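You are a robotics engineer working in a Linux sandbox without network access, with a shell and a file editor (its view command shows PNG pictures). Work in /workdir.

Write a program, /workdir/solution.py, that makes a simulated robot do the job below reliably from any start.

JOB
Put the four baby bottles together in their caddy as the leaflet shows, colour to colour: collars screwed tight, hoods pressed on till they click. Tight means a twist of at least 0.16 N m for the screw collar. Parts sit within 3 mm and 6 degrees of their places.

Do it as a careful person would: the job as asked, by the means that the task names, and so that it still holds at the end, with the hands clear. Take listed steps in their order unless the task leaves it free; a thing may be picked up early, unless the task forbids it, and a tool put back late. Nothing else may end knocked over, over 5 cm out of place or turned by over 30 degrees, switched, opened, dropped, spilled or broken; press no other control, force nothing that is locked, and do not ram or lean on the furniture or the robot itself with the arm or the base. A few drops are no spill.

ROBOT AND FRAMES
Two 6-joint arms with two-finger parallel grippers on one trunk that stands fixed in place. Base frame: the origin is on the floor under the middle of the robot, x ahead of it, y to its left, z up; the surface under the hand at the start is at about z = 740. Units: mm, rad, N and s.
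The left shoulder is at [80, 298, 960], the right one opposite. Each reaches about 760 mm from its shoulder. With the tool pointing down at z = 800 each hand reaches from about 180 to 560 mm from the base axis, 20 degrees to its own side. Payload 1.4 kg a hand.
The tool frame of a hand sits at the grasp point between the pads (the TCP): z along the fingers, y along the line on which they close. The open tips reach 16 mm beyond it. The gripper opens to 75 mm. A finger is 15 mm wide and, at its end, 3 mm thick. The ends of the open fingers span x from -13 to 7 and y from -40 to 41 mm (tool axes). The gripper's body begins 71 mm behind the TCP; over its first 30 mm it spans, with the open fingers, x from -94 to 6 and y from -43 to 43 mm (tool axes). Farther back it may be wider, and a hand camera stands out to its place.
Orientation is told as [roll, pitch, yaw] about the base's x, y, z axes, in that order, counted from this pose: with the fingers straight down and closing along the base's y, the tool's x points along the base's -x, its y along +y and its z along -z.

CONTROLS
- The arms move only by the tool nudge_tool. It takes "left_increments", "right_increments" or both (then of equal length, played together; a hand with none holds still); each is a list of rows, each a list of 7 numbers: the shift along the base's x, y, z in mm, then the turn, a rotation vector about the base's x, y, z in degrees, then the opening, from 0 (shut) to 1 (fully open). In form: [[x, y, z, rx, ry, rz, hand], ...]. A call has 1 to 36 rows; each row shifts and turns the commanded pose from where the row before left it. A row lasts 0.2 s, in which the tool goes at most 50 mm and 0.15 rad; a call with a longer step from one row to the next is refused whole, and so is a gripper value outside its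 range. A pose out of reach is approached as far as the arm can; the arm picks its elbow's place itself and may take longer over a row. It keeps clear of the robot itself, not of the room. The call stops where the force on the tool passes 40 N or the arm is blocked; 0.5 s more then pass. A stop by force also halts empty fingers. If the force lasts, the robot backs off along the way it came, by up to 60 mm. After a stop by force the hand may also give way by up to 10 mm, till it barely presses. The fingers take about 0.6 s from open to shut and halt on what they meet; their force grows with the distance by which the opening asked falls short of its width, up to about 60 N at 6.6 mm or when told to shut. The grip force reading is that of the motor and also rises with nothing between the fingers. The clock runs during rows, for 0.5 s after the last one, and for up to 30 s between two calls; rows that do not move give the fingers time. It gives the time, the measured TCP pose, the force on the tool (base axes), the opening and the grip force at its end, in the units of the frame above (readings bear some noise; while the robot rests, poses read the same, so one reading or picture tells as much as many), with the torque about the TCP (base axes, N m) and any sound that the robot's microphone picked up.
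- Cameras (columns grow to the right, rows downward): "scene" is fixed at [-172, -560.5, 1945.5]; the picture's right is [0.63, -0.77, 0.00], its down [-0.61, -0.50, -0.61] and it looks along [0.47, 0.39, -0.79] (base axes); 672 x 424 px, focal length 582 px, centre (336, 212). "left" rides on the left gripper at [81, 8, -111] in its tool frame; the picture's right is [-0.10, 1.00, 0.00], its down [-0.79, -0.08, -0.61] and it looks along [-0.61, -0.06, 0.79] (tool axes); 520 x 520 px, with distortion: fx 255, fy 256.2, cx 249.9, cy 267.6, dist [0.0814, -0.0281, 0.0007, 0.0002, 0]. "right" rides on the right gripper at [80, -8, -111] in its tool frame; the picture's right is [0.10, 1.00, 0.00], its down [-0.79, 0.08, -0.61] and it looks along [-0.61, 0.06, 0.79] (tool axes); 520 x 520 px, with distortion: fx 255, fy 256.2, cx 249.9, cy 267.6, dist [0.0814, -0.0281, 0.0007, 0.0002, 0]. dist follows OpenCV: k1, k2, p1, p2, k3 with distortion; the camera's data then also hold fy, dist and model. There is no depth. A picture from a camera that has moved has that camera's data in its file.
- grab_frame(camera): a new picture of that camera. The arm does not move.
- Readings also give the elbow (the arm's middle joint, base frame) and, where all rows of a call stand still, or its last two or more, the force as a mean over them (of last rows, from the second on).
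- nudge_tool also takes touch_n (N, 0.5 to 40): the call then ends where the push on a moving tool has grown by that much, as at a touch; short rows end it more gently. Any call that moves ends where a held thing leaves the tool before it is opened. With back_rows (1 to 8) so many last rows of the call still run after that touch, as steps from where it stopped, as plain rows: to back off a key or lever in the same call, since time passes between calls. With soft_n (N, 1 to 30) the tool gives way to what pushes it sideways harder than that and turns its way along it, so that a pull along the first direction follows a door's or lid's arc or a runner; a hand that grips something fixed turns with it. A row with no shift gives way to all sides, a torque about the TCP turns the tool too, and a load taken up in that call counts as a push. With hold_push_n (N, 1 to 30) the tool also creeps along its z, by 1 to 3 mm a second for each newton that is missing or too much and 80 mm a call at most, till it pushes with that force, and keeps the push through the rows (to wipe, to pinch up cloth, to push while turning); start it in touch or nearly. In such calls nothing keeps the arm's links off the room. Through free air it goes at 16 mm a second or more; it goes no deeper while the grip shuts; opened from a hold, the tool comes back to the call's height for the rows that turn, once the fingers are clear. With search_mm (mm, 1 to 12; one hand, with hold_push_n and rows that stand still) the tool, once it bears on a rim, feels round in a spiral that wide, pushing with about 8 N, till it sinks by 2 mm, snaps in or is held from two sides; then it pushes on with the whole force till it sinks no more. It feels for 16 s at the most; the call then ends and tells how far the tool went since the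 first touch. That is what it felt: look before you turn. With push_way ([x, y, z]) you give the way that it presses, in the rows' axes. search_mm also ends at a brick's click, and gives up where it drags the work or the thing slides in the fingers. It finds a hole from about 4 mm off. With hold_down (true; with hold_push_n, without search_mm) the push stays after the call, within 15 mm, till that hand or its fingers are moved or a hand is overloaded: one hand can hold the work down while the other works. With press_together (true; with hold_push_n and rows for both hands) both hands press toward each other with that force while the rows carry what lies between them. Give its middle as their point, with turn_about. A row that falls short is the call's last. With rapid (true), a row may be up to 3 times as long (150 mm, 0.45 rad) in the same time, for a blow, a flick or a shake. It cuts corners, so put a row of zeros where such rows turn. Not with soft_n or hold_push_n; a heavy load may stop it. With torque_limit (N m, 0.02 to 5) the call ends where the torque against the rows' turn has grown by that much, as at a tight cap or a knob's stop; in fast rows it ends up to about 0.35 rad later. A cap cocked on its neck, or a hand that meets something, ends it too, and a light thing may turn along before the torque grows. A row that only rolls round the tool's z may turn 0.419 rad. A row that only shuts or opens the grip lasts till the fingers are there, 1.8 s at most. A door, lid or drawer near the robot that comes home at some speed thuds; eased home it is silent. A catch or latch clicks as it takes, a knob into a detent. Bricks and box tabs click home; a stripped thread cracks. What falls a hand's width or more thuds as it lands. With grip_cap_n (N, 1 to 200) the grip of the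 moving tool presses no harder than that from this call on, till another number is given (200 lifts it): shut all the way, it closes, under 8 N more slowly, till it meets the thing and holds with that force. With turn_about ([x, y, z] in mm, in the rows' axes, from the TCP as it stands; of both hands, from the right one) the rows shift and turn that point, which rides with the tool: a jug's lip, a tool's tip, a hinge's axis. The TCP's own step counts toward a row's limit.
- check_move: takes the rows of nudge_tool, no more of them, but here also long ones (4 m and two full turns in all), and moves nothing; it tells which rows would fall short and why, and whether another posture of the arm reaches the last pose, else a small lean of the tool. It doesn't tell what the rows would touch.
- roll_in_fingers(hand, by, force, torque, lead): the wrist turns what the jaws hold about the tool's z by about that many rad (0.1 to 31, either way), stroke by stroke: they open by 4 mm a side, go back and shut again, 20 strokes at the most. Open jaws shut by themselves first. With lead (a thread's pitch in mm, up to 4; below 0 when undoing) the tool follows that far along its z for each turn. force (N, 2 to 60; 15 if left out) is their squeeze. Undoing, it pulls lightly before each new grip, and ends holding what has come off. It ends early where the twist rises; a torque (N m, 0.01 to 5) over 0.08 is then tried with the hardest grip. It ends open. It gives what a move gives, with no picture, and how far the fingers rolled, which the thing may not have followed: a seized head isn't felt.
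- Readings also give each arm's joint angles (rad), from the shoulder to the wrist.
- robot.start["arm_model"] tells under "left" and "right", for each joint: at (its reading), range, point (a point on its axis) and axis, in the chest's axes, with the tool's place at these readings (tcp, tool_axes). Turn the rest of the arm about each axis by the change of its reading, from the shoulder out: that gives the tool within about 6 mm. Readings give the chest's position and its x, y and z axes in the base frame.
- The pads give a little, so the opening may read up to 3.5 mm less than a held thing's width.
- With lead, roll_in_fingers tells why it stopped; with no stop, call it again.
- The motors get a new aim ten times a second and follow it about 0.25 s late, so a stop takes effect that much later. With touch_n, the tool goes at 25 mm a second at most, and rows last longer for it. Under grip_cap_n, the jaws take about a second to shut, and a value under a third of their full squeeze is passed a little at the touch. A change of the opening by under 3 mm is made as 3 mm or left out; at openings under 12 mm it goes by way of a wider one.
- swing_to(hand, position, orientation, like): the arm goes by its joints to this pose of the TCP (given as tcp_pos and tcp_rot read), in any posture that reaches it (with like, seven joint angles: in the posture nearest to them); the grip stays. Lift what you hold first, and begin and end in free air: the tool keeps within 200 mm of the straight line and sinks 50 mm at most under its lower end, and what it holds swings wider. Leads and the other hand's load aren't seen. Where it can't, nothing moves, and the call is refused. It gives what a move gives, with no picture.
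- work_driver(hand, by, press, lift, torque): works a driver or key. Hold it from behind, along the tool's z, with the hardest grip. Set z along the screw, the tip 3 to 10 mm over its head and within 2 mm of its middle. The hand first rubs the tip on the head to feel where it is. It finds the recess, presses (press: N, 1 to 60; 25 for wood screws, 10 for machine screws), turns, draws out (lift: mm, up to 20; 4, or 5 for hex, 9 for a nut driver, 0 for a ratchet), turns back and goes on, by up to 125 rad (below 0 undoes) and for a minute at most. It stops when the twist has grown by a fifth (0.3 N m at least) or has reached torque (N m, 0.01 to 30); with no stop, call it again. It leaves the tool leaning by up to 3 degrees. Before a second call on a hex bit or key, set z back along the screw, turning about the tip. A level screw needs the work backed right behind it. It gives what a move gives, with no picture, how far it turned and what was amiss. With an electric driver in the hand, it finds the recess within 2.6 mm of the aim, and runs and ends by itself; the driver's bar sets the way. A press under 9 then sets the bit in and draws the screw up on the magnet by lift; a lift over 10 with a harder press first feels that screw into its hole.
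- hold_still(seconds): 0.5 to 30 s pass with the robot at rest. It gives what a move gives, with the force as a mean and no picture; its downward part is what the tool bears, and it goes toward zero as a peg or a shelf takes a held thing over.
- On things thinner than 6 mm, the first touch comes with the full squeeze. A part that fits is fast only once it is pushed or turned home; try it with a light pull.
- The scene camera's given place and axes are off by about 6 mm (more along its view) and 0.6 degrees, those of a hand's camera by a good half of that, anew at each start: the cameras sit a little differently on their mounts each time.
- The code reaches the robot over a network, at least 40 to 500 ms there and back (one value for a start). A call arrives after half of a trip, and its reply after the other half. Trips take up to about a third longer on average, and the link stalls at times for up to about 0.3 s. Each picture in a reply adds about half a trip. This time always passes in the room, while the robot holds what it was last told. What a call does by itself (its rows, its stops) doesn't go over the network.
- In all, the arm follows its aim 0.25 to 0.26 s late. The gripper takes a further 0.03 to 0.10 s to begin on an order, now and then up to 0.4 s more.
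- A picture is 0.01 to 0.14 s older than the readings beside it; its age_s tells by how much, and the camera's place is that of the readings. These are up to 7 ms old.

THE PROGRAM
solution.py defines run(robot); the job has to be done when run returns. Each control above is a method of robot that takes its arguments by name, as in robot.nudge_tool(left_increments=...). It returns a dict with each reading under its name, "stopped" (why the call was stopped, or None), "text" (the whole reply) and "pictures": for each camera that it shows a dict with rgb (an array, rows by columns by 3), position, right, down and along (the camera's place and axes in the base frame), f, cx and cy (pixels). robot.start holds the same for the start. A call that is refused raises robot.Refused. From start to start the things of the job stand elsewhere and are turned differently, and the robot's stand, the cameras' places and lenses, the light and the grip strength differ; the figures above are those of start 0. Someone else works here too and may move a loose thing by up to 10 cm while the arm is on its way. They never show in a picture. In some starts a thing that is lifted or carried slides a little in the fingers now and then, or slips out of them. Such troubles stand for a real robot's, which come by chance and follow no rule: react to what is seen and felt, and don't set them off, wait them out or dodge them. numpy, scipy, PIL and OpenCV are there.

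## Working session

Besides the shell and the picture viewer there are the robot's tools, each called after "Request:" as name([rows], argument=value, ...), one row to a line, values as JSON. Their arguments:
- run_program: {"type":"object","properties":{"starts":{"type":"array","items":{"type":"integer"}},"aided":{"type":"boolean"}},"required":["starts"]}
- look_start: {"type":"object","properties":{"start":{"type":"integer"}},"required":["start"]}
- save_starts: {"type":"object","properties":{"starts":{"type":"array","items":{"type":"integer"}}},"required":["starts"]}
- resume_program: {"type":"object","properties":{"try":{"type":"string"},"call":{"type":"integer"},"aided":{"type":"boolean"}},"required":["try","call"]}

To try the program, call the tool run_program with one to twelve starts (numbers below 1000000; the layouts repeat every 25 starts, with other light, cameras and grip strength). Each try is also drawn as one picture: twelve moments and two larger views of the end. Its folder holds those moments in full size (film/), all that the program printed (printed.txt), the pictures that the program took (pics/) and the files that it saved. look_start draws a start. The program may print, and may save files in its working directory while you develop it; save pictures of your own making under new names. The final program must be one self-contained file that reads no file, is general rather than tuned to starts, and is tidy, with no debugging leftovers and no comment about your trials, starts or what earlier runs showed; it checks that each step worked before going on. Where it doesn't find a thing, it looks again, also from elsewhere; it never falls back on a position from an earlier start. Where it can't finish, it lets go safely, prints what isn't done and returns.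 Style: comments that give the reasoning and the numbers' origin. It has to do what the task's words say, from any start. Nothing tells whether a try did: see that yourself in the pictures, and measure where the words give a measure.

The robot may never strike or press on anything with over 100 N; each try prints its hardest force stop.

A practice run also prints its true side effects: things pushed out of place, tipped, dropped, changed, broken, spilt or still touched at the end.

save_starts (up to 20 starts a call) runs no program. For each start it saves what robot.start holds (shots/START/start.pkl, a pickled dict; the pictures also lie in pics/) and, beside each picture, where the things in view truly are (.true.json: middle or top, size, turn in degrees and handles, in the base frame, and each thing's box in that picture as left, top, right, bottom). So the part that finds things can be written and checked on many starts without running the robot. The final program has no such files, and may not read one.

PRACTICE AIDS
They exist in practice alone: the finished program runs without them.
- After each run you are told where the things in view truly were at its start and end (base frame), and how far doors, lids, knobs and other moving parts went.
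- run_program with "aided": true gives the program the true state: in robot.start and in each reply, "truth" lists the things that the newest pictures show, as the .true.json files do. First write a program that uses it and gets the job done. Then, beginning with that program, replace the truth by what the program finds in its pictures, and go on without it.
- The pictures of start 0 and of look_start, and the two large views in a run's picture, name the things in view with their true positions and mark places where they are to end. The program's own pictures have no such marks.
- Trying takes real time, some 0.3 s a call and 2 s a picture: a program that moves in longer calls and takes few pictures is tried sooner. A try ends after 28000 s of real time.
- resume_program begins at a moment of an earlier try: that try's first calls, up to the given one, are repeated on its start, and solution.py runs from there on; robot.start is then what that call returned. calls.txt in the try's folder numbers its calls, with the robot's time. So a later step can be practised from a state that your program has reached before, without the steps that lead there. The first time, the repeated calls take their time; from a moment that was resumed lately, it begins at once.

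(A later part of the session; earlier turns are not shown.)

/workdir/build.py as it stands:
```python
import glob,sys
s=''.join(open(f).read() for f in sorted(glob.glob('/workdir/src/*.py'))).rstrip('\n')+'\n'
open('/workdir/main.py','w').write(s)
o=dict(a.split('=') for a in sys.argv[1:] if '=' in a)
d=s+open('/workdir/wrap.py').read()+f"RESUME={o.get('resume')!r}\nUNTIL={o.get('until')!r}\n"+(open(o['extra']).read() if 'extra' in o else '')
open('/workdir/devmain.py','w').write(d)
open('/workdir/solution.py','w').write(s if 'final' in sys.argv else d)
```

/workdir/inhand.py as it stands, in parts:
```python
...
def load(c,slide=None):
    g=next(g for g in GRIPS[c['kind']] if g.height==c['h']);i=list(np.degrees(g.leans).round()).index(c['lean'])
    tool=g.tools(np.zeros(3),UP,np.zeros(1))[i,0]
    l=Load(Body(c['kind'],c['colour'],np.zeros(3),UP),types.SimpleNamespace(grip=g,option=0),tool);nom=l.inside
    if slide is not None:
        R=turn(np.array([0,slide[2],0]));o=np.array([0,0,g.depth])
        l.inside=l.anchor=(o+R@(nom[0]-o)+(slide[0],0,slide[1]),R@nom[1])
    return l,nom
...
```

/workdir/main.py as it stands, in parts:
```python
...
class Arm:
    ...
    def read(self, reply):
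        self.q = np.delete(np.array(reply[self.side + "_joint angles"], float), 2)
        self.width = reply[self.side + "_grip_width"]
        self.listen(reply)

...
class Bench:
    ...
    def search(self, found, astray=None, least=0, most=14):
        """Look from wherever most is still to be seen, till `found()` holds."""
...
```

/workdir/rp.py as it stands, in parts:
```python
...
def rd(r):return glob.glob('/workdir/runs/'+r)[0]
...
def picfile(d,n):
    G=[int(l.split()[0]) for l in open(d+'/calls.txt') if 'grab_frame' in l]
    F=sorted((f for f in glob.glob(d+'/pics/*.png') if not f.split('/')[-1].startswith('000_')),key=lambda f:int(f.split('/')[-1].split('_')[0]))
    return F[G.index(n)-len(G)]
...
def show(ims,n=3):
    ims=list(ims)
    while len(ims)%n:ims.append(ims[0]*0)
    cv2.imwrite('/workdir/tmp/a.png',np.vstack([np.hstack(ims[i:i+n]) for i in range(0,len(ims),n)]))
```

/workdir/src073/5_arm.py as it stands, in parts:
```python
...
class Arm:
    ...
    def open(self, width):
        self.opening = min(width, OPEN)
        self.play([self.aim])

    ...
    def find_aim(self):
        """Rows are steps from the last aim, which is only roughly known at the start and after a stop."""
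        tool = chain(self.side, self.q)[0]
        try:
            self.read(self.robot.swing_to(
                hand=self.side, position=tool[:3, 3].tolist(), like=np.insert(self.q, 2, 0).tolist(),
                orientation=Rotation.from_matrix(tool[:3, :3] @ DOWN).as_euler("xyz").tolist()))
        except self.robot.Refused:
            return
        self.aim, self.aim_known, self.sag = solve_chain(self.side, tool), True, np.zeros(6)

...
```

View /workdir/tmp/a.png

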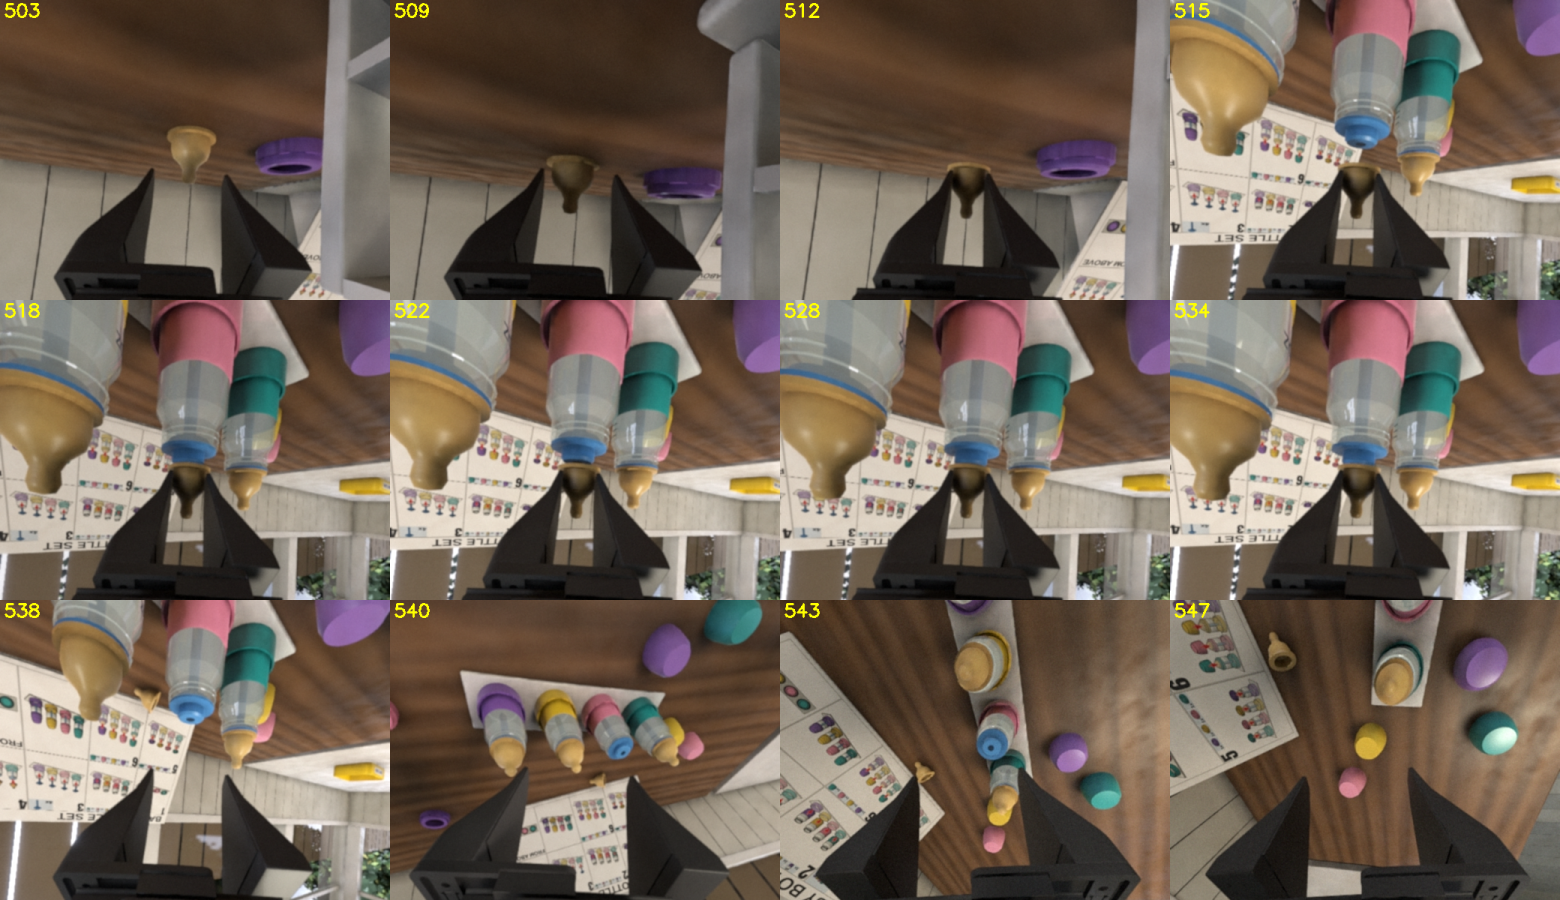

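```bash
cd /workdir && cat > tmp/t.py <<'EOF'
from rp import *
d=rd('073_start101');ims=[]
for k in (515,518,522,528,534,538):
    f=picfile(d,k);im=cv2.imread(f);p=json.load(open(f[:-3]+'json'))
    print(k,p['position'],np.round(p['along'],3),np.round(p['right'],3))
    c=cv2.resize(np.clip(im[165:305,185:315]*1.5,0,255).astype(np.uint8),None,fx=4,fy=4,interpolation=cv2.INTER_CUBIC);cv2.putText(c,str(k),(5,22),0,.8,(0,255,255),2);ims.append(c)
show(ims,3)
EOF
./py tmp/t.py; sed -n 60,227p src/5_arm.py
```

```text
515 [389.2, 58.5, 910.2] [0.82 0.57 0.04] [-0.57  0.82 -0.09]
518 [388.8, 58.3, 893.3] [0.81 0.58 0.05] [-0.57  0.82 -0.08]
522 [390.2, 59.4, 893.1] [0.81 0.58 0.06] [-0.57  0.82 -0.09]
528 [389.5, 57.2, 889.4] [0.82 0.57 0.07] [-0.57  0.82 -0.08]
534 [388.6, 59.1, 886.7] [0.81 0.57 0.09] [-0.57  0.82 -0.09]
538 [357.3, 41.0, 938.0] [0.81 0.58 0.08] [-0.57  0.82 -0.09]

    def listen(self, reply):
        if any("heard" in line and "snap" in line for line in reply["text"].splitlines()):
            self.snapped.add(self.handled)

    @property
    def tool(self):
        return self.world.tool(self.side, self.q)

    def play(self, aims, **options):
        """Send the motors through these postures, one to a row.  Gives why it stopped, if it did."""
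        aims = np.clip(aims, LOW + (.01, .01, .13, .01, .01, .01), HIGH - .01)
        steps = [self.aim]
        for aim in aims:                            # a row goes 50 mm and 0.15 rad at the most
            distance, angle = gap(*chain(self.side, np.array([steps[-1], aim]))[0])
            steps += list(np.linspace(steps[-1], aim, 2 + int(max(distance / 45, angle / .135)))[1:])
        tools = chain(self.side, np.array(steps))[0]
        turns = turn_of(tools[1:, :3, :3] @ np.swapaxes(tools[:-1, :3, :3], 1, 2))
        rows = np.c_[np.diff(tools[:, :3, 3], axis=0), np.degrees(turns), np.full(len(turns), self.opening / OPEN)]
        self.parked = False
        for first in range(0, len(rows), 36):
            reply = self.robot.nudge_tool(**{self.side + "_increments": rows[first:first + 36].tolist()}, **options)
            self.read(reply)
            if reply["stopped"] or "out of reach" in reply["text"]:
                # The robot then aims at where the hand is, and no longer where the rows left it.
                self.aim, self.aim_known, self.pushed = self.q, False, np.zeros(6)
                return reply["stopped"] or "out of reach"
            self.aim = steps[min(first + 36, len(rows))]
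        return None

    def follow(self, path, press=0.0, **options):
        """Make the joints read along a path, pressing down with `press` (a number, or one for each step)."""
        goal, slack, aims = self.q, self.aim - self.q - self.pushed, []
        for q, force in zip(path, np.broadcast_to(press, len(path))):
            moving = abs(q - goal) > .0016          # one step of the joints' encoders
            slack = np.where(moving, self.sag + FRICTION * np.sign(q - goal), slack)
            goal, self.pushed = np.where(moving, q, goal), bend(self.side, q, force)
            aims.append(goal + slack + self.pushed)
        return self.play(aims, **options)

    def joints(self, tools):
        path = np.array([self.world.joints(self.side, tool) for tool in tools])
        if (margins(path) < (.01, .01, .12, .01, .01, .01)).any():
            raise Trouble("a place is out of reach")
        return path

    def must(self, stop):
        if stop:
            if self.load:
                self.load.bumps += 1
            raise Trouble(f"the {self.side} arm stopped: {stop}")

    def straight(self, goal, step):
        """The postures on a straight way to a pose, `step` mm to a row."""
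        distance, angle = gap(self.tool, goal)
        return self.joints(between(self.tool, goal, 1 + int(max(distance / step, angle / .06))))

    def line(self, goal, step=10.0):
        self.must(self.follow(self.straight(goal, step)))

    def haul(self, goal):
        """Drag what is held to a pose.  Its friction bends the arm by 10 to 30 mm, so each leg aims ahead by as much."""
        way, path = unit(goal[:3, 3] - self.tool[:3, 3]), self.straight(goal, 4)
        for leg in np.array_split(path, 1 + len(path) // 3) + [path[-1:]] * 2:
            torques = way @ levers(self.side, self.q)[:3] / 1000
            force = (self.aim - self.q - self.sag) @ torques / (torques / STIFFNESS @ torques)
            self.must(self.play(leg + self.sag + np.clip(force, 0, 10) * torques / STIFFNESS))

    def near(self, goal, sideways, height):
        error = self.tool[:3, 3] - goal[:3, 3]
        return norm(error[:2]) < sideways and abs(error[2]) < height and gap(self.tool, goal)[1] < .015

    def settle(self, goal, sideways=1.3, height=1.3, step=8.0):
        """Go to a pose through free air, and try again till the readings agree.  Each try scatters by 0.6 mm."""
        before = np.inf
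        for _ in range(5):
            if self.near(goal, sideways, height):
                break
            path = self.straight(goal, step)
            self.must(self.play(np.vstack([path, path[-1] + ROCKING]) + self.sag))
            error = gap(self.tool, goal)[0]
            # In free air each try halves the error, and the shoulder stays within twice its friction.
            if error > max(7, .8 * before) and abs(self.aim - self.q)[:2].max() > 2 * FRICTION[1]:
                self.sag = np.zeros(6)
                self.relax()
                self.must("something is in the way")
            before = error
            sag = self.sag + .5 * (path[-1] - self.q)
            self.sag = np.clip(sag, -.02, .02)
            if (sag != self.sag).any():             # more than any sag: the aim is not where it was thought to be
                self.aim, self.aim_known = self.aim - (sag - self.sag), False

    def leave(self):
        """Draw the fingers off what they are round, as far as the arm can."""
        back, self.back = self.back, None
        if back is None:
            return
        shifts = np.array([.05, .12, .22, .35, .5, .67, .84, 1])[:, None] * back + 2 * UP
        path = np.array([self.world.joints(self.side, tool) for tool in shifted(self.tool, shifts)])
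        path = path[np.cumprod((margins(path) > (.01, .01, .18, .01, .01, .01)).all(1)) > 0]
        if len(path):
            self.follow(path)

    def relax(self):
        """Take the strain out of the arm, so that it does not jump when the fingers open."""
        self.pushed = np.zeros(6)
        self.play([self.q + self.sag])

    def open(self, width):
        self.opening = min(width, OPEN)
        self.play([self.aim])

    def shut(self, force):
        self.opening = 0.0
        self.play([self.aim], grip_cap_n=force)

    def find_aim(self):
        """Rows are steps from the last aim, which is only roughly known at the start and after a stop."""
        tool = chain(self.side, self.q)[0]
        try:
            self.read(self.robot.swing_to(
                hand=self.side, position=tool[:3, 3].tolist(), like=np.insert(self.q, 2, 0).tolist(),
                orientation=Rotation.from_matrix(tool[:3, :3] @ DOWN).as_euler("xyz").tolist()))
        except self.robot.Refused:
            return
        self.aim, self.aim_known, self.sag = solve_chain(self.side, tool), True, np.zeros(6)

    def route(self, goal, room):
        """Postures from here to the goal: up, across and down, as low as the room allows."""
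        load = self.load.body.points(self.load.inside) if self.load else np.zeros((0, 3))
        width = max(self.width, self.opening)
        points = np.vstack([hand_points(self.side, width)[0], load])
        ends = np.array([self.q, goal])
        lowest = apply(self.world.tool(self.side, ends), points)[..., 2].min(1) - TABLE
        best, best_lack = None, np.inf
        for level in (0, 70, 105, 135, 165, 195, 225, 255, 290):
            corners = [ends[0], *(raised(q, max(0, level - low)) for q, low in zip(ends, lowest)), ends[1]]
            path = np.vstack([np.linspace(a, b, 2 + int(abs(b - a).max() / .015)) for a, b in zip(corners, corners[1:])])
            tools = self.world.tool(self.side, path)
            clear = room.clearance(self.side, path, width, load)
            distance, angle = gap(tools[1:], tools[:-1])
            way = np.r_[0, np.cumsum(np.maximum(distance, 290 * np.maximum(angle, abs(np.diff(path, axis=0)).max(1))))]
            # 25 mm from everything, but for the two ends, which may lie nearer to things.
            wanted = np.minimum.reduce([np.full(len(way), 25), clear[0] - 3 + way / 8, clear[-1] - 3 + (way[-1] - way) / 8])
            lack = (wanted - clear).max()
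            if lack < best_lack - 2:
                best, best_lack = (path, way), lack
            if lack <= 0:
                break
        path, way = best
        marks = [0.0]                               # 34 mm to a row, easing in and out
        while marks[-1] < way[-1]:
            marks.append(marks[-1] + min(34, 10 + .6 * marks[-1], 5 + .4 * (way[-1] - marks[-1])))
        return np.stack([np.interp(marks[1:] or marks, way, column) for column in path.T], 1)

    def travel(self, goal, room):
        """Go through free air to a posture."""
        self.must(self.follow(self.route(goal, room)))
        if not self.aim_known:
            self.find_aim()

    def park(self, room):
        """Wait high up at the arm's own side, out of the other's way."""
        if not self.parked:
            self.opening = OPEN
            self.travel(np.array([-.87, .05, 1.7, 1.25, np.pi / 2, 0]), room)
            self.parked = True
```

View /workdir/tmp/a.png

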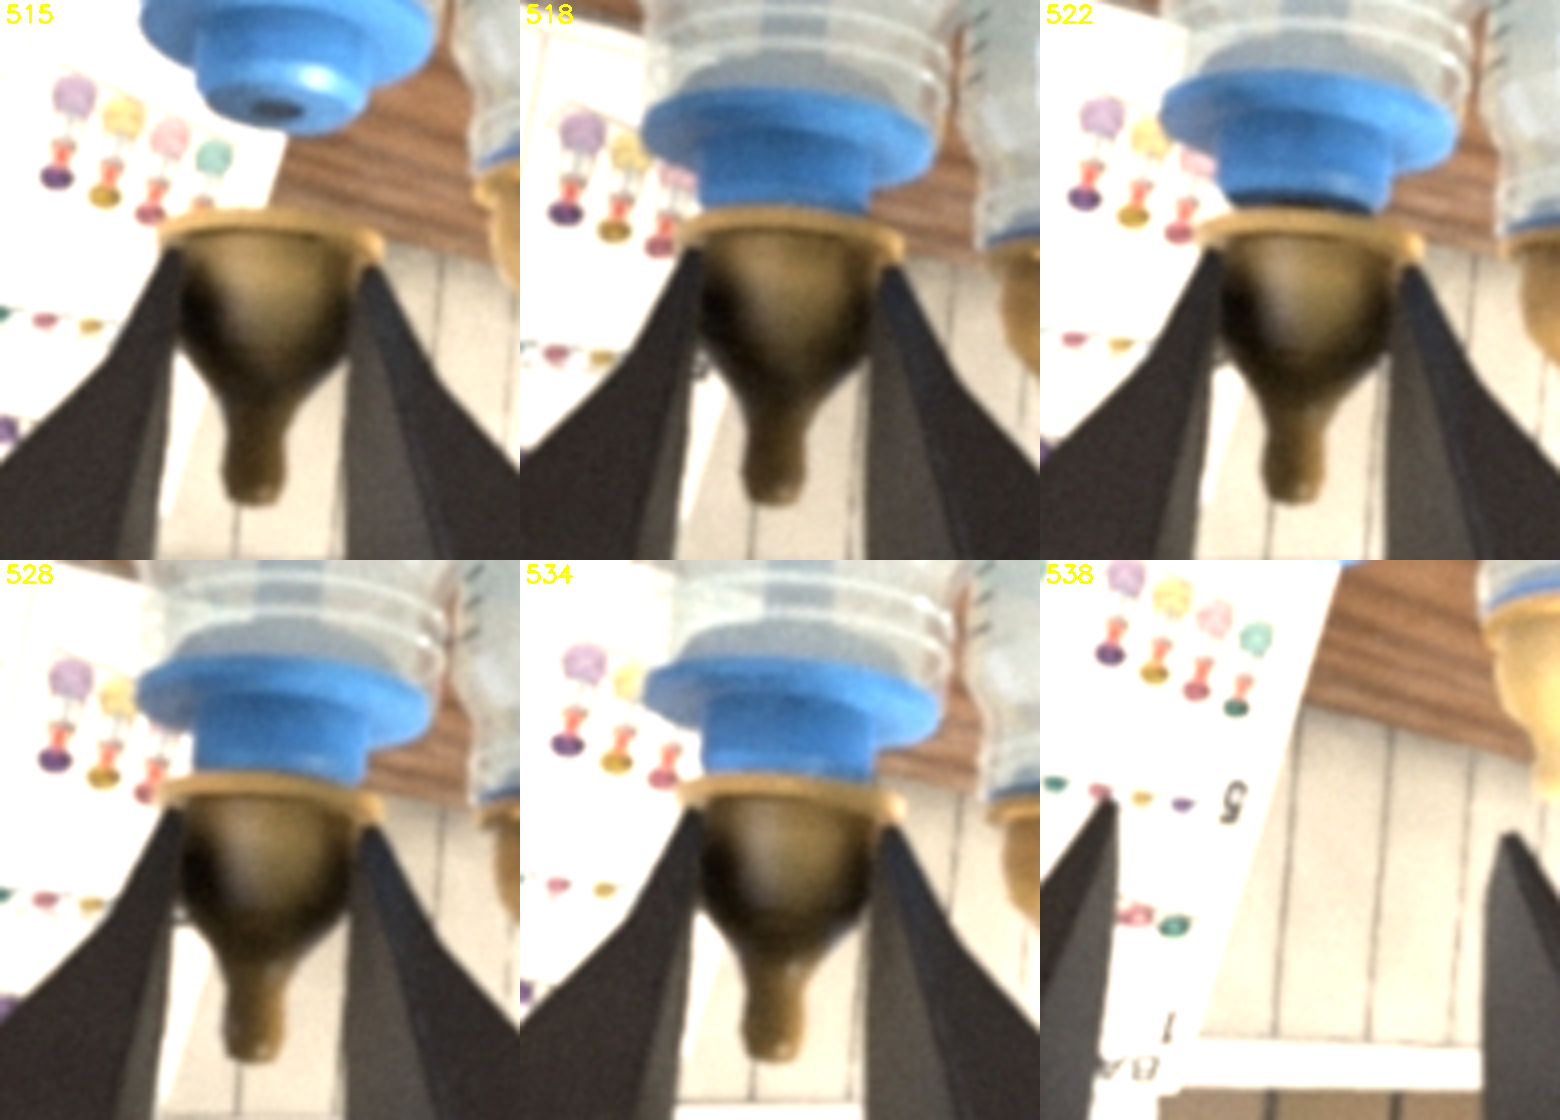

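```bash
cd /workdir && f=$(ls runs/069_start73/log.txt) && grep -n "== fit teat" $f | sed -n 1,3p && awk '/== fit teat/{c++} c==1||c==2' $f | cut -c1-260 | head -48; sed -n 31,58p src/6_plan.py; sed -n 194,240p src/6_plan.py
```

```text
272: 430    872 == fit teat real 544 wait 449
288: 449    916 == fit teat real 566 wait 468
293: 456    934 == fit teat real 577 wait 474
 430    872 == fit teat real 544 wait 449
 430    872  search
 430    872  take grip 4.5 lean 12.0 open 52 cost 0.0 0.0 seat [ 491.7 -101.   849.3] [0. 0. 1.]
 431    882  approach right tan teat [ 567.3 -314.4  740.7] t0 s29 q [ -2. 108. 104.  78. 161.   4.]
 433    886   look r n3 | +tan teat [ 567.2 -314.4  740.7] t0 s30 true-est [ 2.8  0.4 -0.7] tilt 0
 435    889   look r n2 | +tan teat [ 567.2 -314.4  740.7] t0 s31 true-est [ 2.8  0.4 -0.7] tilt 0
 437    893   look r n2 | +tan teat [ 567.2 -314.4  740.7] t0 s32 true-est [ 2.8  0.4 -0.7] tilt 0
 440    900   settle 3 off [-0.4  0.1 -0.2]
 441    900   look r n1 | +tan teat [ 567.2 -314.4  740.7] t0 s33 true-est [ 2.8  0.4 -0.7] tilt 0
 442    902   shut 28.7 4.0
 443    904   line [ -0.3  -0.7 -81.3] w 25.8
 444    904   look r n2 load ok in [ 4.2 -0.1 21.5] a-12.7 w25.8 at [ 566.8 -315.   760.6] true-est [ 3.2 -0.  -0.6] tilt 0 0.65/59 1.00/57 | Xtan teat [ 567.2 -314.4  740.7] t0 s33 true-est [ 2.8 -0.6 19.3] tilt 0
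 444    904  put q [ 44.  80. 111.  97. 158.  -2.] [ 491.7 -101.   849.3] [0. 0. 1.]
 445    909 DROP tan teat [ 486.1 -102.8  914. ]
 447    914   shut 0.0 0.1
 447    914 TROUBLE dropped
 449    916 == fit teat real 566 wait 468
 449    916  search
 451    919   look r n8
 454    928   look l n4
 456    934   look l n11


# The further grips (the bottle's neck, the vent's tube, the teat's nipple, the hood higher up) serve only to fetch.
GRIPS = {"bottle": [Grip(55, (-48, 78), 75, 52.8, 25), Grip(87, (66, 84), 64, 42, 25, 10, fits=False)],
         "vent": [Grip(2.7, (-48, 84), 36, 23.4, 15), Grip(-28, (-132, -78), 21, 8.5, 15, 11, fits=False),
                  Grip(-46, (-126, -36, 84, 126), 22, 8.5, 15, 11, fits=False)],
         "teat": [Grip(4.5, (-48, 66), 52, 28, 7, soft=33.8, span=(-1, 16), slack=7),
                  Grip(26, (30, 72), 34, 9, 8, 10, fits=False, soft=12.0)],
         "collar": [Grip(3, (-48, 60), 72, 52.5, 25)],
         "hood": [Grip(5, (-48, 66), 72, 50.5, 15, soft=54.7, span=(-1, 36)),
                  Grip(24, (42, 66), 70, 48, 15, fits=False, soft=52.0, span=(-1, 36))]}
# A part that has tipped over is taken round its middle, from any side.
ALL_ROUND = (-174, 180)
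RIGHTING = {"bottle": [Grip(height, ALL_ROUND, 75, 52.8, 25, fits=False) for height in (38, 12)],
            "teat": [Grip(2, ALL_ROUND, 60, 30, 7, fits=False, soft=38.0, slack=10),
                     Grip(8, ALL_ROUND, 52, 28, 7, fits=False, soft=33.8, slack=10)],
            "collar": [Grip(2.5, ALL_ROUND, 72, 52.5, 25, fits=False, top=14)],
            "hood": [Grip(8, ALL_ROUND, 72, 50, 15, fits=False, soft=54.0, slack=6),
                     Grip(22, ALL_ROUND, 70, 48, 15, fits=False, soft=52.0, slack=6)]}
# Where no hand gets square to a lying vent, its tube is taken askew: the fingers swing it round as they shut.
SKEWS = np.radians([-10, 10, -20, 20, -30, 30, -42, 42])
SPINS = np.radians(np.arange(0, 360, 7.5))
STANDOFF = 60.0                                     # from here the fingers are clear of any part that they will take
RELAY = 3.0                                         # what it costs to set a part down on the way


def grips_for(body):
    return (RIGHTING if body.tipped else GRIPS)[body.kind]
        sighting = sight(view, self.body.layers, *guess, others, into @ covariance @ into.T, 6, self.grip.span)
        if not sighting:
            return None, None
        sighting.blur(.2, .01)
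        rows = sighting.rows @ into
        change = covariance @ rows.T @ np.linalg.solve(rows @ covariance @ rows.T + np.eye(5), sighting.misfit(*guess))
        return sighting, (position + change[:3], turn(change[3:]) @ axis)

    def guesses(self, view, mount, up):
        """Up to three poses whose outline parts the colour from the rest much better than the known one's does.

        A part slides down by its weight, or up when it meets something, but hardly sideways.
        """
        (position, axis), insides, contrasts = self.anchor, [], []
        for pivot in about(1, PIVOTS):
            insides.append((self.pads + pivot @ (position - self.pads), pivot @ axis))
            points, normals = solids_of(self.body.layers, *self.in_view(mount, insides[-1]), self.grip.span)[0].outline(3)
            points = points + (SLIDES @ mount[:3, :3])[:, None]
            inner, outer = (view.coloured(self.body.colour, view.project(points + way * normals), np.nan)
                            for way in (-1.5, 1.5))
            contrasts.append([np.nansum(inner - outer, 1), np.isfinite(inner - outer).sum(1) + 8])
        # Eight points more count for the known pose and against any other: a short outline proves nothing.
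        sums, counts = np.swapaxes(contrasts, 0, 1)
        known = ((sums + 8) / counts)[len(PIVOTS) // 2, norm(SLIDES) < 2.5].max()
        known -= .15 * (self.body.kind == "vent")   # a pivot only foreshortens its tube
        fits = sums / counts - norm(SLIDES) / 300 - norm(cross(SLIDES, up)) / 40 - abs(PIVOTS[:, None]) / 10
        return [(insides[i][0] + SLIDES[fits[i].argmax()], insides[i][1])
                for i in np.argsort(-fits.max(1))[:3] if fits[i].max() > known]

    def check(self, view, mount, width, up, others):
        """Measure how the part lies in the hand (`up` is in tool axes)."""
        plain = view.without([other for other in others if other.colour == self.body.colour])
        if self.grip.soft:                          # the pads give about 1.3 mm
            view, plain = (each.squeezed(mount, min(1, (width + 1.3) / self.grip.soft)) for each in (view, plain))
        still, here = self.fitted(view, mount, others, self.anchor, 1)
        starts = self.guesses(plain, mount, up) + [self.taken] * (self.anchor is not self.taken)
        position, axis = self.in_view(mount)
        if self.body.kind == "vent" and any(other.kind == "clear" and other.meets((position - 60 * axis)[None], 1)[0]
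                                            for other in others):
            starts = []                             # with its tube in a bottle, too little shows to tell a slide
        slides = [self.fitted(view, mount, others, start, 1.5) for start in starts]
        slides = [(slid.support * slid.count, there) for slid, there in slides
                  if slid and slid.count > 30 and slid.support > max(.7, still.support + .06 if still else 0)]
        if slides:
            self.inside = self.anchor = max(slides, key=lambda slide: slide[0])[1]
        elif still:
            self.inside = here
```

```bash
cd /workdir && cat > tmp/ts.py <<'EOF'
import glob,re,numpy as np,collections
rows=[]
for f in sorted(glob.glob('/workdir/runs/0[4-7]*/log.txt')):
    L=open(f).read().split('\n');run=f.split('/')[-2]
    for i,l in enumerate(L):
        m=re.search(r'take grip 4.5 lean (\S+) .* seat',l)
        if not m:continue
        blk=[]
        for x in L[i+1:]:
            blk.append(x)
            if '== fit' in x:break
        t='\n'.join(blk)
        if 'put q' not in t or 'DROP' in t or 'TROUBLE' in t:continue
        after=t[t.index('put q'):].split('\n')
        looks=[x for x in after if ' load ' in x]
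        sett=[int(re.search(r'settle (\d+)',x)[1]) for x in after if 'settle' in x]
        nxt=L[i+len(blk)+1:i+len(blk)+8]
        ok=next((('True' in x) for x in nxt if 'seated' in x),None)
        w=re.search(r'load (\w+) in (\[.*?\]) a(\S+) w(\S+) at \[.*?\] true-est (\[.*?\]) tilt (\d+)',looks[-1]) if looks else None
        b=re.search(r'bottle \[.*?true-est (\[.*?\])',looks[-1]) if looks else None
        v=lambda s:np.array(s[1:-1].split(),float)
        rel=(v(w[5])-v(b[1])) if w and b else np.full(3,np.nan)
        rows.append((run,int(l.split()[0]),float(m[1]),ok,len(looks),sett,w and w[1],w and w[6],rel))
print(len(rows))
c=collections.defaultdict(list)
for r in rows:c[r[2]].append(r)
for k in sorted(c):
    R=c[k];rel=np.array([r[8] for r in R])
    print(k,len(R),'bad',sum(r[3] is not True for r in R),'looks %.1f'%np.mean([r[4] for r in R]),'unseen',sum(r[6]!='ok' for r in R),'dz %.1f±%.1f'%(np.nanmean(rel[:,2]),np.nanstd(rel[:,2])),'xy %.1f max %.1f'%(np.nanmean(np.hypot(*rel[:,:2].T)),np.nanmax(np.hypot(*rel[:,:2].T))))
for r in rows:
    if r[3] is not True or r[4]>=5:print(*r[:8],r[8].round(1))
EOF
./py tmp/ts.py 2>/dev/null
```

```text
269
-24.0 1 bad 1 looks 5.0 unseen 1 dz -1.2±0.0 xy 34.3 max 34.3
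-6.0 2 bad 0 looks 2.5 unseen 0 dz 1.5±0.1 xy 0.7 max 1.4
6.0 4 bad 0 looks 2.5 unseen 0 dz -0.1±0.2 xy 1.1 max 1.6
12.0 35 bad 3 looks 3.0 unseen 0 dz 0.3±1.0 xy 2.0 max 29.3
18.0 73 bad 20 looks 3.1 unseen 1 dz 0.3±0.8 xy 1.6 max 3.8
24.0 56 bad 27 looks 3.1 unseen 0 dz 0.2±2.4 xy 3.6 max 33.7
30.0 43 bad 12 looks 3.2 unseen 0 dz 0.3±0.7 xy 1.8 max 5.0
36.0 20 bad 7 looks 3.4 unseen 0 dz 0.4±1.0 xy 1.8 max 4.3
42.0 12 bad 6 looks 3.6 unseen 1 dz -1.4±2.8 xy 4.8 max 27.5
48.0 22 bad 4 looks 3.5 unseen 3 dz 0.1±1.0 xy 2.7 max 10.6
54.0 1 bad 0 looks 4.0 unseen 1 dz -1.0±0.0 xy 3.1 max 3.1
044_start0 425 36.0 True 5 [4, 5, 5] ok 1 [-0.2  1.8  0. ]
044_start0 465 48.0 False 5 [4, 3, 5] ok 1 [-1.3  0.2  1. ]
044_start2 350 30.0 False 2 [] ok 1 [ 1.3 -0.5 -0.1]
044_start2 375 30.0 False 3 [] ok 0 [ 2.1 -0.8 -0.5]
044_start5 346 18.0 True 5 [5, 5, 5] ok 0 [0.2 0.3 0.8]
044_start5 413 48.0 True 5 [5, 3, 5, 5] ok 4 [ 1.   2.3 -0.5]
052_start10 370 18.0 False 5 [5, 5, 5, 5] ok 3 [ 3.2 -1.1 -0.2]
052_start10 454 36.0 True 5 [5, 4] ok 2 [0.7 0.2 0.2]
052_start11 441 42.0 False 5 [5, 4] ok 2 [ 2.1 -0.9 -0.5]
052_start11 485 24.0 False 5 [3, 3, 3] ok 4 [ 5.2  1.5 -1.6]
052_start11 663 18.0 False 2 [3] ok 2 [ 0.7 -0.3  1. ]
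052_start13 378 18.0 False 3 [] ok 2 [ 1.5  0.1 -0.9]
052_start13 431 30.0 False 2 [] ok 1 [ 1.8  0.8 -0.1]
052_start13 454 36.0 False 5 [5, 3, 3] ok 3 [ 2.4  0.3 -1.3]
052_start13 496 36.0 True 5 [5, 3, 3] ok 1 [ 2.  -1.   0.5]
052_start14 489 30.0 None 5 [5] ok 3 [ 2.2  3.3 -0.5]
052_start14 561 42.0 True 5 [] ok 1 [0.5 0.6 0.1]
052_start15 393 18.0 False 2 [] ok 0 [ 0.6 -1.6  0.3]
052_start20 400 42.0 False 4 [] ok 1 [0.1 2.1 0.1]
052_start8 478 18.0 False 4 [5, 4] ok 1 [ 0.2 -0.5  0.4]
052_start8 514 24.0 True 5 [3, 5, 3] ok 1 [ 0.  -0.2  1.4]
052_start8 549 30.0 False 3 [] ok 1 [ 2.6  1.2 -1. ]
052_start9 335 18.0 False 3 [] ok 1 [ 2.4 -0.3 -0.2]
052_start9 363 24.0 False 3 [] ok 2 [0.5 1.6 0.9]
052_start9 391 30.0 True 5 [3] ok 1 [ 3.8  0.8 -1.4]
053_start12 364 18.0 False 3 [] ok 1 [ 0.2  1.2 -0.4]
053_start12 392 24.0 True 5 [5, 5, 4] ok 1 [ 0.6  0.9 -0.2]
053_start14 382 36.0 False 5 [4] ok 2 [3.3 2.7 0. ]
053_start14 419 42.0 False 3 [] ok 2 [ 4.9 -0.3 -1.3]
053_start14 481 24.0 False 3 [3] ok 2 [-1.8  0.7  0.3]
053_start17 398 30.0 False 4 [] ok 2 [ 1.  -0.2  1. ]
053_start17 428 36.0 False 3 [] ok 1 [1.8 1.4 0.6]
053_start19 301 18.0 False 3 [] ok 0 [ 2.2  2.  -0.7]
053_start19 358 24.0 False 3 [] ok 0 [ 2.6 -0.7 -0.9]
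053_start22 345 30.0 True 5 [5, 3, 3] ok 2 [ 2.7 -0.4 -0.8]
056_start1 489 18.0 False 3 [] ok 1 [-0.1 -1.7  0.4]
056_start10 401 24.0 False 4 [3] ok 0 [ 2.6  1.2 -1.3]
056_start10 440 24.0 False 3 [3] ok 1 [1.9 0.6 0.3]
056_start10 506 42.0 False 5 [5, 4] ok 1 [ 2.6  0.9 -1. ]
056_start10 567 48.0 True 5 [3] ok 1 [1.3 1.3 0.6]
056_start16 602 30.0 False 2 [] ok 1 [-1.5  3.7 -0.3]
056_start17 377 30.0 False 2 [] ok 0 [ 1.9  1.3 -0.3]
056_start17 406 24.0 False 2 [] ok 1 [ 1.7 -0.2  1. ]
056_start22 395 24.0 False 2 [] ok 2 [ 2.8  1.1 -0.6]
056_start22 421 42.0 False 2 [] ok 3 [ 4.8  0.8 -0.9]
056_start22 445 24.0 False 3 [] ok 1 [ 0.4 -0.1  1.5]
056_start22 472 24.0 False 3 [5] ok 1 [0.4 0.2 1.6]
056_start24 414 18.0 True 5 [4] ok 1 [ 2.7  0.9 -0.2]
056_start24 546 24.0 True 5 [3, 5] ok 1 [-1.   1.2  1.6]
056_start4 392 12.0 True 5 [3] ok 0 [1.5 0.3 0. ]
058_start24 524 24.0 None 4 [] ok 32 [-27.4 -19.6   7.5]
058_start24 623 24.0 None 5 [5, 3, 5, 5, 3] ok 14 [-28.2 -12.3  -2.2]
058_start24 705 -24.0 None 5 [5, 5, 5, 5] UNSEEN 28 [-32.8 -10.1  -1.2]
058_start24 815 42.0 None 2 [] UNSEEN 3 [-26.3  -8.1 -10.5]
058_start24 913 24.0 None 2 [] ok 1 [-26.  -10.7 -10.2]
058_start24 1029 24.0 None 3 [] ok 1 [-25.7 -11.5 -10.3]
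062_start35 334 18.0 None 0 [] None None [nan nan nan]
062_start46 362 18.0 None 3 [4] ok 1 [ 0.7 -0.7  0.3]
062_start46 411 18.0 False 4 [] ok 0 [ 1.4 -0.2  0. ]
062_start46 459 18.0 False 5 [] ok 1 [ 0.1 -2.   1.4]
062_start46 491 42.0 True 5 [5, 4] ok 1 [0.3 0.6 0.5]
063_start26 448 18.0 None 3 [3] ok 2 [ 1.8  1.2 -0.4]
063_start26 529 30.0 False 3 [5] ok 0 [ 1.3 -0.2  0.2]
063_start26 626 24.0 None 3 [] ok 0 [ 1.3 -0.1  0.8]
063_start26 665 48.0 None 4 [] UNSEEN 3 [ 0.7  1.6 -0.7]
063_start26 716 48.0 True 5 [4] ok 2 [ 1.9  0.7 -0.4]
063_start35 360 24.0 False 3 [] ok 0 [ 0.1  0.2 -0.1]
063_start35 386 36.0 False 2 [] ok 1 [ 1.7  1.  -0.3]
063_start40 406 24.0 False 2 [] ok 1 [ 0.4  1.8 -0.3]
063_start43 628 18.0 True 5 [5, 5] ok 0 [0.2 0.3 0.7]
063_start47 448 24.0 True 5 [5, 5, 5] ok 2 [2.8 1.5 0.6]
063_start47 565 48.0 False 5 [5] UNSEEN 0 [3.9 3.5 4. ]
064_start26 443 48.0 True 5 [4] ok 2 [ 1.6  0.3 -0.1]
064_start26 501 48.0 None 3 [3] UNSEEN 10 [ 9.5  4.7 -1.3]
064_start28 355 12.0 True 5 [5, 5, 5] ok 1 [ 1.5 -1.1 -0.5]
064_start28 420 24.0 False 4 [5, 3] ok 2 [ 0.4 -0.2  2. ]
064_start29 392 18.0 True 5 [5, 4] ok 1 [0.5 0.8 1.3]
064_start29 427 24.0 False 3 [] ok 1 [ 0.5 -0.7 -0.2]
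064_start29 454 24.0 False 3 [] ok 1 [ 1.8 -1.7  0.7]
064_start31 424 24.0 False 3 [4] ok 1 [2.7 1.8 0.4]
064_start43 457 30.0 False 3 [] ok 1 [0.9 1.1 0.4]
065_start25 405 36.0 False 2 [] ok 2 [ 1.8 -0.5 -1.1]
065_start25 428 36.0 False 5 [] ok 1 [1.7 1.4 0.9]
065_start25 463 48.0 True 5 [5, 4] ok 1 [1.7 1.4 0. ]
065_start32 326 12.0 False 3 [3] ok 0 [0.1 0.4 1.3]
065_start33 396 18.0 False 3 [] ok 1 [0.6 0.7 1. ]
065_start34 413 24.0 False 2 [] ok 1 [1.1 1.1 0.5]
065_start34 441 30.0 False 3 [4] ok 1 [ 2.3 -1.5 -1.2]
065_start34 476 48.0 True 5 [5, 5] ok 2 [1.8 1.  1.2]
066_start36 618 18.0 False 4 [5] ok 1 [1.9 0.  0.8]
066_start36 788 24.0 False 2 [] ok 0 [0.  0.5 2.1]
066_start42 1099 18.0 False 2 [] ok 1 [ 0.7 -0.7  1.3]
066_start44 819 24.0 False 3 [] ok 0 [ 1.2  0.3 -0.3]
069_start70 519 12.0 False 2 [] ok 1 [ 0.3 -0.8  1.7]
069_start73 543 18.0 False 2 [] ok 1 [-0.1 -2.3  0.2]
069_start73 568 24.0 False 2 [] ok 2 [ 0.8 -0.5 -0.1]
069_start73 642 18.0 True 5 [5, 3, 3] ok 2 [0.3 0.4 1.8]
069_start74 3418 18.0 False 5 [5, 5, 5, 5] ok 1 [2.  0.5 0.1]
069_start74 3485 30.0 True 5 [5, 5] ok 2 [ 3.9  3.2 -0.3]
069_start86 457 18.0 False 3 [] ok 2 [ 0.5 -1.1  0.6]
069_start86 526 36.0 False 3 [] ok 3 [ 3.4  1.2 -0.5]
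069_start87 328 18.0 True 5 [5] ok 0 [ 2.9 -1.7 -2.7]
069_start88 464 30.0 False 2 [] ok 1 [-1.   0.1  1.7]
069_start88 492 18.0 True 5 [3] ok 8 [ 0.6  3.5 -1.6]
070_start74 735 24.0 False 3 [4] ok 1 [ 0.3 -0.4  0.4]
070_start74 767 24.0 False 4 [3] ok 1 [ 0.  -0.8  0.4]
070_start74 798 30.0 True 5 [5, 5, 5] ok 2 [2.  2.1 1.2]
071_start70 703 12.0 None 5 [3] ok 1 [ 27.2 -10.9   1.6]
```

```bash
cd /workdir && cat > tmp/ts.py <<'EOF'
import glob,re,numpy as np,collections
rows=[]
v=lambda s:np.array(s[1:-1].split(),float)
for f in sorted(glob.glob('/workdir/runs/0[4-7]*/log.txt')):
    L=open(f).read().split('\n');run=f.split('/')[-2]
    if run in('058_start24','071_start70'):continue
    for i,l in enumerate(L):
        m=re.search(r'take grip 4.5 lean (\S+) .* seat',l)
        if not m:continue
        blk=[]
        for x in L[i+1:]:
            if '== fit' in x:break
            blk.append(x)
        t='\n'.join(blk)
        if 'put q' not in t or 'DROP' in t or 'TROUBLE' in t:continue
        after=t[t.index('put q'):].split('\n')
        looks=[x for x in after if ' load ' in x]
        if not looks:continue
        sett=[int(re.search(r'settle (\d+)',x)[1]) for x in after if 'settle' in x]
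        w=re.search(r'load (\w+) in (\[.*?\]) a(\S+) w(\S+) at (\[.*?\]) true-est (\[.*?\]) tilt (\d+)',looks[-1])
        b=re.search(r'bottle (\[.*?\]).*?true-est (\[.*?\])',looks[-1])
        e=re.findall(r'tan teat (\[.*?\]) t\d+ s\d+a? true-est (\[.*?\]) tilt (\d+)',after[-1])
        if not(w and b):continue
        true=v(w[5])+v(w[6])-v(b[1])-v(b[2])-(0,0,101.5)
        if e:
            p=v(e[0][0])+v(e[0][1]);out='ok' if int(e[0][2])<=4 and abs(p[2]-849.5)<2.5 else 'cocked' if p[2]>840 else 'fell'
        else:out='?'
        a=[float(re.search(r' a(\S+) w',x)[1]) for x in looks]
        rows.append((run,int(l.split()[0]),float(m[1]),out,len(looks),sett,[x.split('load ')[1][0] for x in looks],w[7],true.round(1),w[4],round(np.ptp(a),1)))
c=collections.defaultdict(list)
for r in rows:c[r[2]].append(r)
for k in sorted(c):
    R=c[k];rel=np.array([r[8] for r in R])
    print(k,dict(collections.Counter(r[3] for r in R)),'dz %.1f±%.1f'%(np.nanmean(rel[:,2]),np.nanstd(rel[:,2])),'xy %.1f max %.1f'%(np.nanmean(np.hypot(*rel[:,:2].T)),np.nanmax(np.hypot(*rel[:,:2].T))))
for r in rows:
    if r[3]!='ok' or r[2]>=48:print(r[0][:3],r[0][9:],*r[1:6],''.join(r[6]),*r[7:])
EOF
./py tmp/ts.py 2>/dev/null
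```

```text
-6.0 {'ok': 2} dz 14.0±0.5 xy 1.0 max 1.2
6.0 {'ok': 4} dz 11.5±0.7 xy 1.1 max 1.8
12.0 {'ok': 32, 'cocked': 2} dz 11.9±1.2 xy 1.2 max 2.6
18.0 {'ok': 63, 'cocked': 9} dz 11.7±1.2 xy 1.6 max 4.4
24.0 {'ok': 41, 'cocked': 11} dz 12.0±1.1 xy 1.5 max 4.8
30.0 {'ok': 36, 'cocked': 7} dz 11.9±1.1 xy 1.8 max 4.7
36.0 {'ok': 18, 'cocked': 2} dz 11.9±1.3 xy 1.6 max 3.5
42.0 {'cocked': 4, 'ok': 7} dz 11.2±1.0 xy 2.7 max 5.3
48.0 {'cocked': 2, 'ok': 20} dz 11.3±1.4 xy 2.2 max 10.0
54.0 {'ok': 1} dz 10.6±0.0 xy 3.0 max 3.0
044 0 465 48.0 cocked 5 [4, 3, 5] ooooo 1 [-0.9  0.7 13.5] 27.0 4.7
044 2 350 30.0 cocked 2 [] oo 1 [ 1.9 -0.3 11.5] 25.3 0.2
044 2 424 48.0 ok 2 [] oo 2 [ 1.4  1.7 10.5] 25.0 0.8
044 5 413 48.0 ok 5 [5, 3, 5, 5] ooooo 4 [1.3 2.4 8.5] 27.5 2.4
044 7 415 48.0 ok 2 [] oo 3 [ 1.5  2.9 11.5] 27.0 0.4
052 10 488 48.0 ok 3 [4] ooo 1 [ 3.1  1.3 11.5] 27.6 1.1
052 11 441 42.0 cocked 5 [5, 4] ooooo 2 [ 1.7 -0.3 10.5] 27.2 2.0
052 11 485 24.0 cocked 5 [3, 3, 3] ooooo 4 [ 4.4  2.  10.5] 32.2 5.7
052 11 663 18.0 cocked 2 [3] oo 2 [ 1.4 -0.5 13.6] 25.7 0.2
052 13 378 18.0 cocked 3 [] ooo 2 [ 2.1 -0.3 11.5] 26.0 2.1
052 14 489 30.0 cocked 5 [5] ooooo 3 [ 2.6  3.9 11.6] 27.2 5.1
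052 20 400 42.0 cocked 4 [] oooo 1 [ 0.1  1.6 11.5] 25.2 0.5
052 8 549 30.0 cocked 3 [] ooo 1 [ 3.1  1.4 10.5] 25.2 1.0
052 9 335 18.0 cocked 3 [] ooo 1 [ 2.3  0.2 11.5] 26.2 0.3
052 9 453 48.0 ok 3 [] ooo 3 [ 1.   1.2 11.6] 27.1 0.9
053 12 364 18.0 cocked 3 [] ooo 1 [ 0.7  1.8 11.5] 25.7 0.6
053 14 382 36.0 cocked 5 [4] ooooo 2 [ 2.3  2.7 10.5] 27.2 1.8
053 14 419 42.0 cocked 3 [] ooo 2 [ 5.3 -0.4 10.5] 25.2 0.9
053 14 481 24.0 cocked 3 [3] ooo 2 [-1.6  0.5 12.5] 27.2 0.8
053 14 555 54.0 ok 4 [3] oooU 4 [ 3.   0.  10.6] 29.4 1.5
053 17 428 36.0 cocked 3 [] ooo 1 [ 1.6  2.  12.5] 26.5 2.9
053 19 301 18.0 cocked 3 [] ooo 0 [ 3.   2.  11.5] 24.7 0.8
056 1 395 48.0 ok 2 [] oo 0 [ 1.   2.  10.5] 27.6 0.3
056 1 417 48.0 ok 2 [] oo 1 [ 0.8  1.3 10.5] 26.4 0.1
056 10 401 24.0 cocked 4 [3] oooo 0 [ 2.   1.  11.5] 24.9 1.2
056 10 440 24.0 cocked 3 [3] ooo 1 [ 2.1  0.6 11.5] 27.0 1.9
056 10 567 48.0 ok 5 [3] ooooo 1 [ 2.1  1.3 11.5] 27.3 1.4
056 16 602 30.0 cocked 2 [] oo 1 [-1.   3.4 11.5] 25.5 0.1
056 17 377 30.0 cocked 2 [] oo 0 [ 2.   1.  11.5] 26.8 0.1
056 22 395 24.0 cocked 2 [] oo 2 [ 2.7  1.1 12.5] 25.9 0.3
056 22 421 42.0 cocked 2 [] oo 3 [ 5.   1.2 11.5] 31.3 0.1
056 22 445 24.0 cocked 3 [] ooo 1 [ 0.3  0.1 13.5] 32.0 1.0
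056 22 472 24.0 cocked 3 [5] ooo 1 [ 1.3  0.2 13.5] 32.5 0.4
056 22 555 48.0 ok 2 [] oo 2 [ 1.3  2.2 13.5] 27.1 0.6
056 24 414 18.0 cocked 5 [4] ooooo 1 [ 2.   0.6 10.5] 26.3 1.4
062 46 362 18.0 cocked 3 [4] ooo 1 [-1.   0.6 11.5] 27.4 1.0
063 26 448 18.0 cocked 3 [3] oUo 2 [ 0.6  1.1 11.5] 26.9 0.5
063 26 529 30.0 cocked 3 [5] ooo 0 [ 1.   0.  13.5] 26.0 0.6
063 26 665 48.0 ok 4 [] UooU 3 [ 0.2  0.4 11.5] 25.4 2.2
063 26 716 48.0 ok 5 [4] ooooo 2 [ 0.7  1.6 11.6] 26.9 1.4
063 35 410 48.0 ok 2 [] oo 2 [ 0.1  1.7 10.5] 27.8 0.2
063 47 565 48.0 cocked 5 [5] UUUUU 0 [ 3.   3.  15.5] 31.7 0.0
064 26 443 48.0 ok 5 [4] ooooo 2 [-0.4  0.6 10.5] 26.7 2.9
064 26 477 48.0 ok 2 [] oo 2 [ 0.3  1.9 10.5] 26.5 0.1
064 26 501 48.0 ok 3 [3] ooU 10 [9.3 3.8 9.8] 24.1 8.4
064 27 402 48.0 ok 3 [] ooo 2 [-0.7  0.7 11.5] 26.8 2.5
064 28 420 24.0 cocked 4 [5, 3] oooo 2 [-1.3 -1.3 12.5] 27.1 1.4
064 31 424 24.0 cocked 3 [4] ooo 1 [ 1.7  3.2 11.5] 25.4 0.2
065 25 463 48.0 ok 5 [5, 4] ooooo 1 [ 0.9 -0.3 10.5] 27.8 1.9
065 30 389 48.0 ok 3 [5] ooo 2 [ 0.2  1.7 12.5] 26.9 1.5
065 32 326 12.0 cocked 3 [3] ooo 0 [-1.  -1.  13.5] 26.5 0.7
065 32 429 48.0 ok 3 [] ooo 2 [ 0.3  0.6 11.6] 26.7 0.4
065 34 476 48.0 ok 5 [5, 5] ooooo 2 [-0.3 -0.  10.6] 27.3 3.2
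066 36 788 24.0 cocked 2 [] oo 0 [-1.   1.  12.5] 27.3 0.1
066 42 1099 18.0 cocked 2 [] oo 1 [-0.  -2.4 12.5] 26.6 0.2
069 70 519 12.0 cocked 2 [] oo 1 [-0.7 -1.3 13.5] 26.8 0.0
069 88 464 30.0 cocked 2 [] oo 1 [-2.3  0.2 13.5] 26.5 1.3
070 74 735 24.0 cocked 3 [4] ooo 1 [-1.2  0.7 11.5] 26.8 0.2
```

```bash
cd /workdir && python3 build.py until=collar
```

```text
(no output)
```

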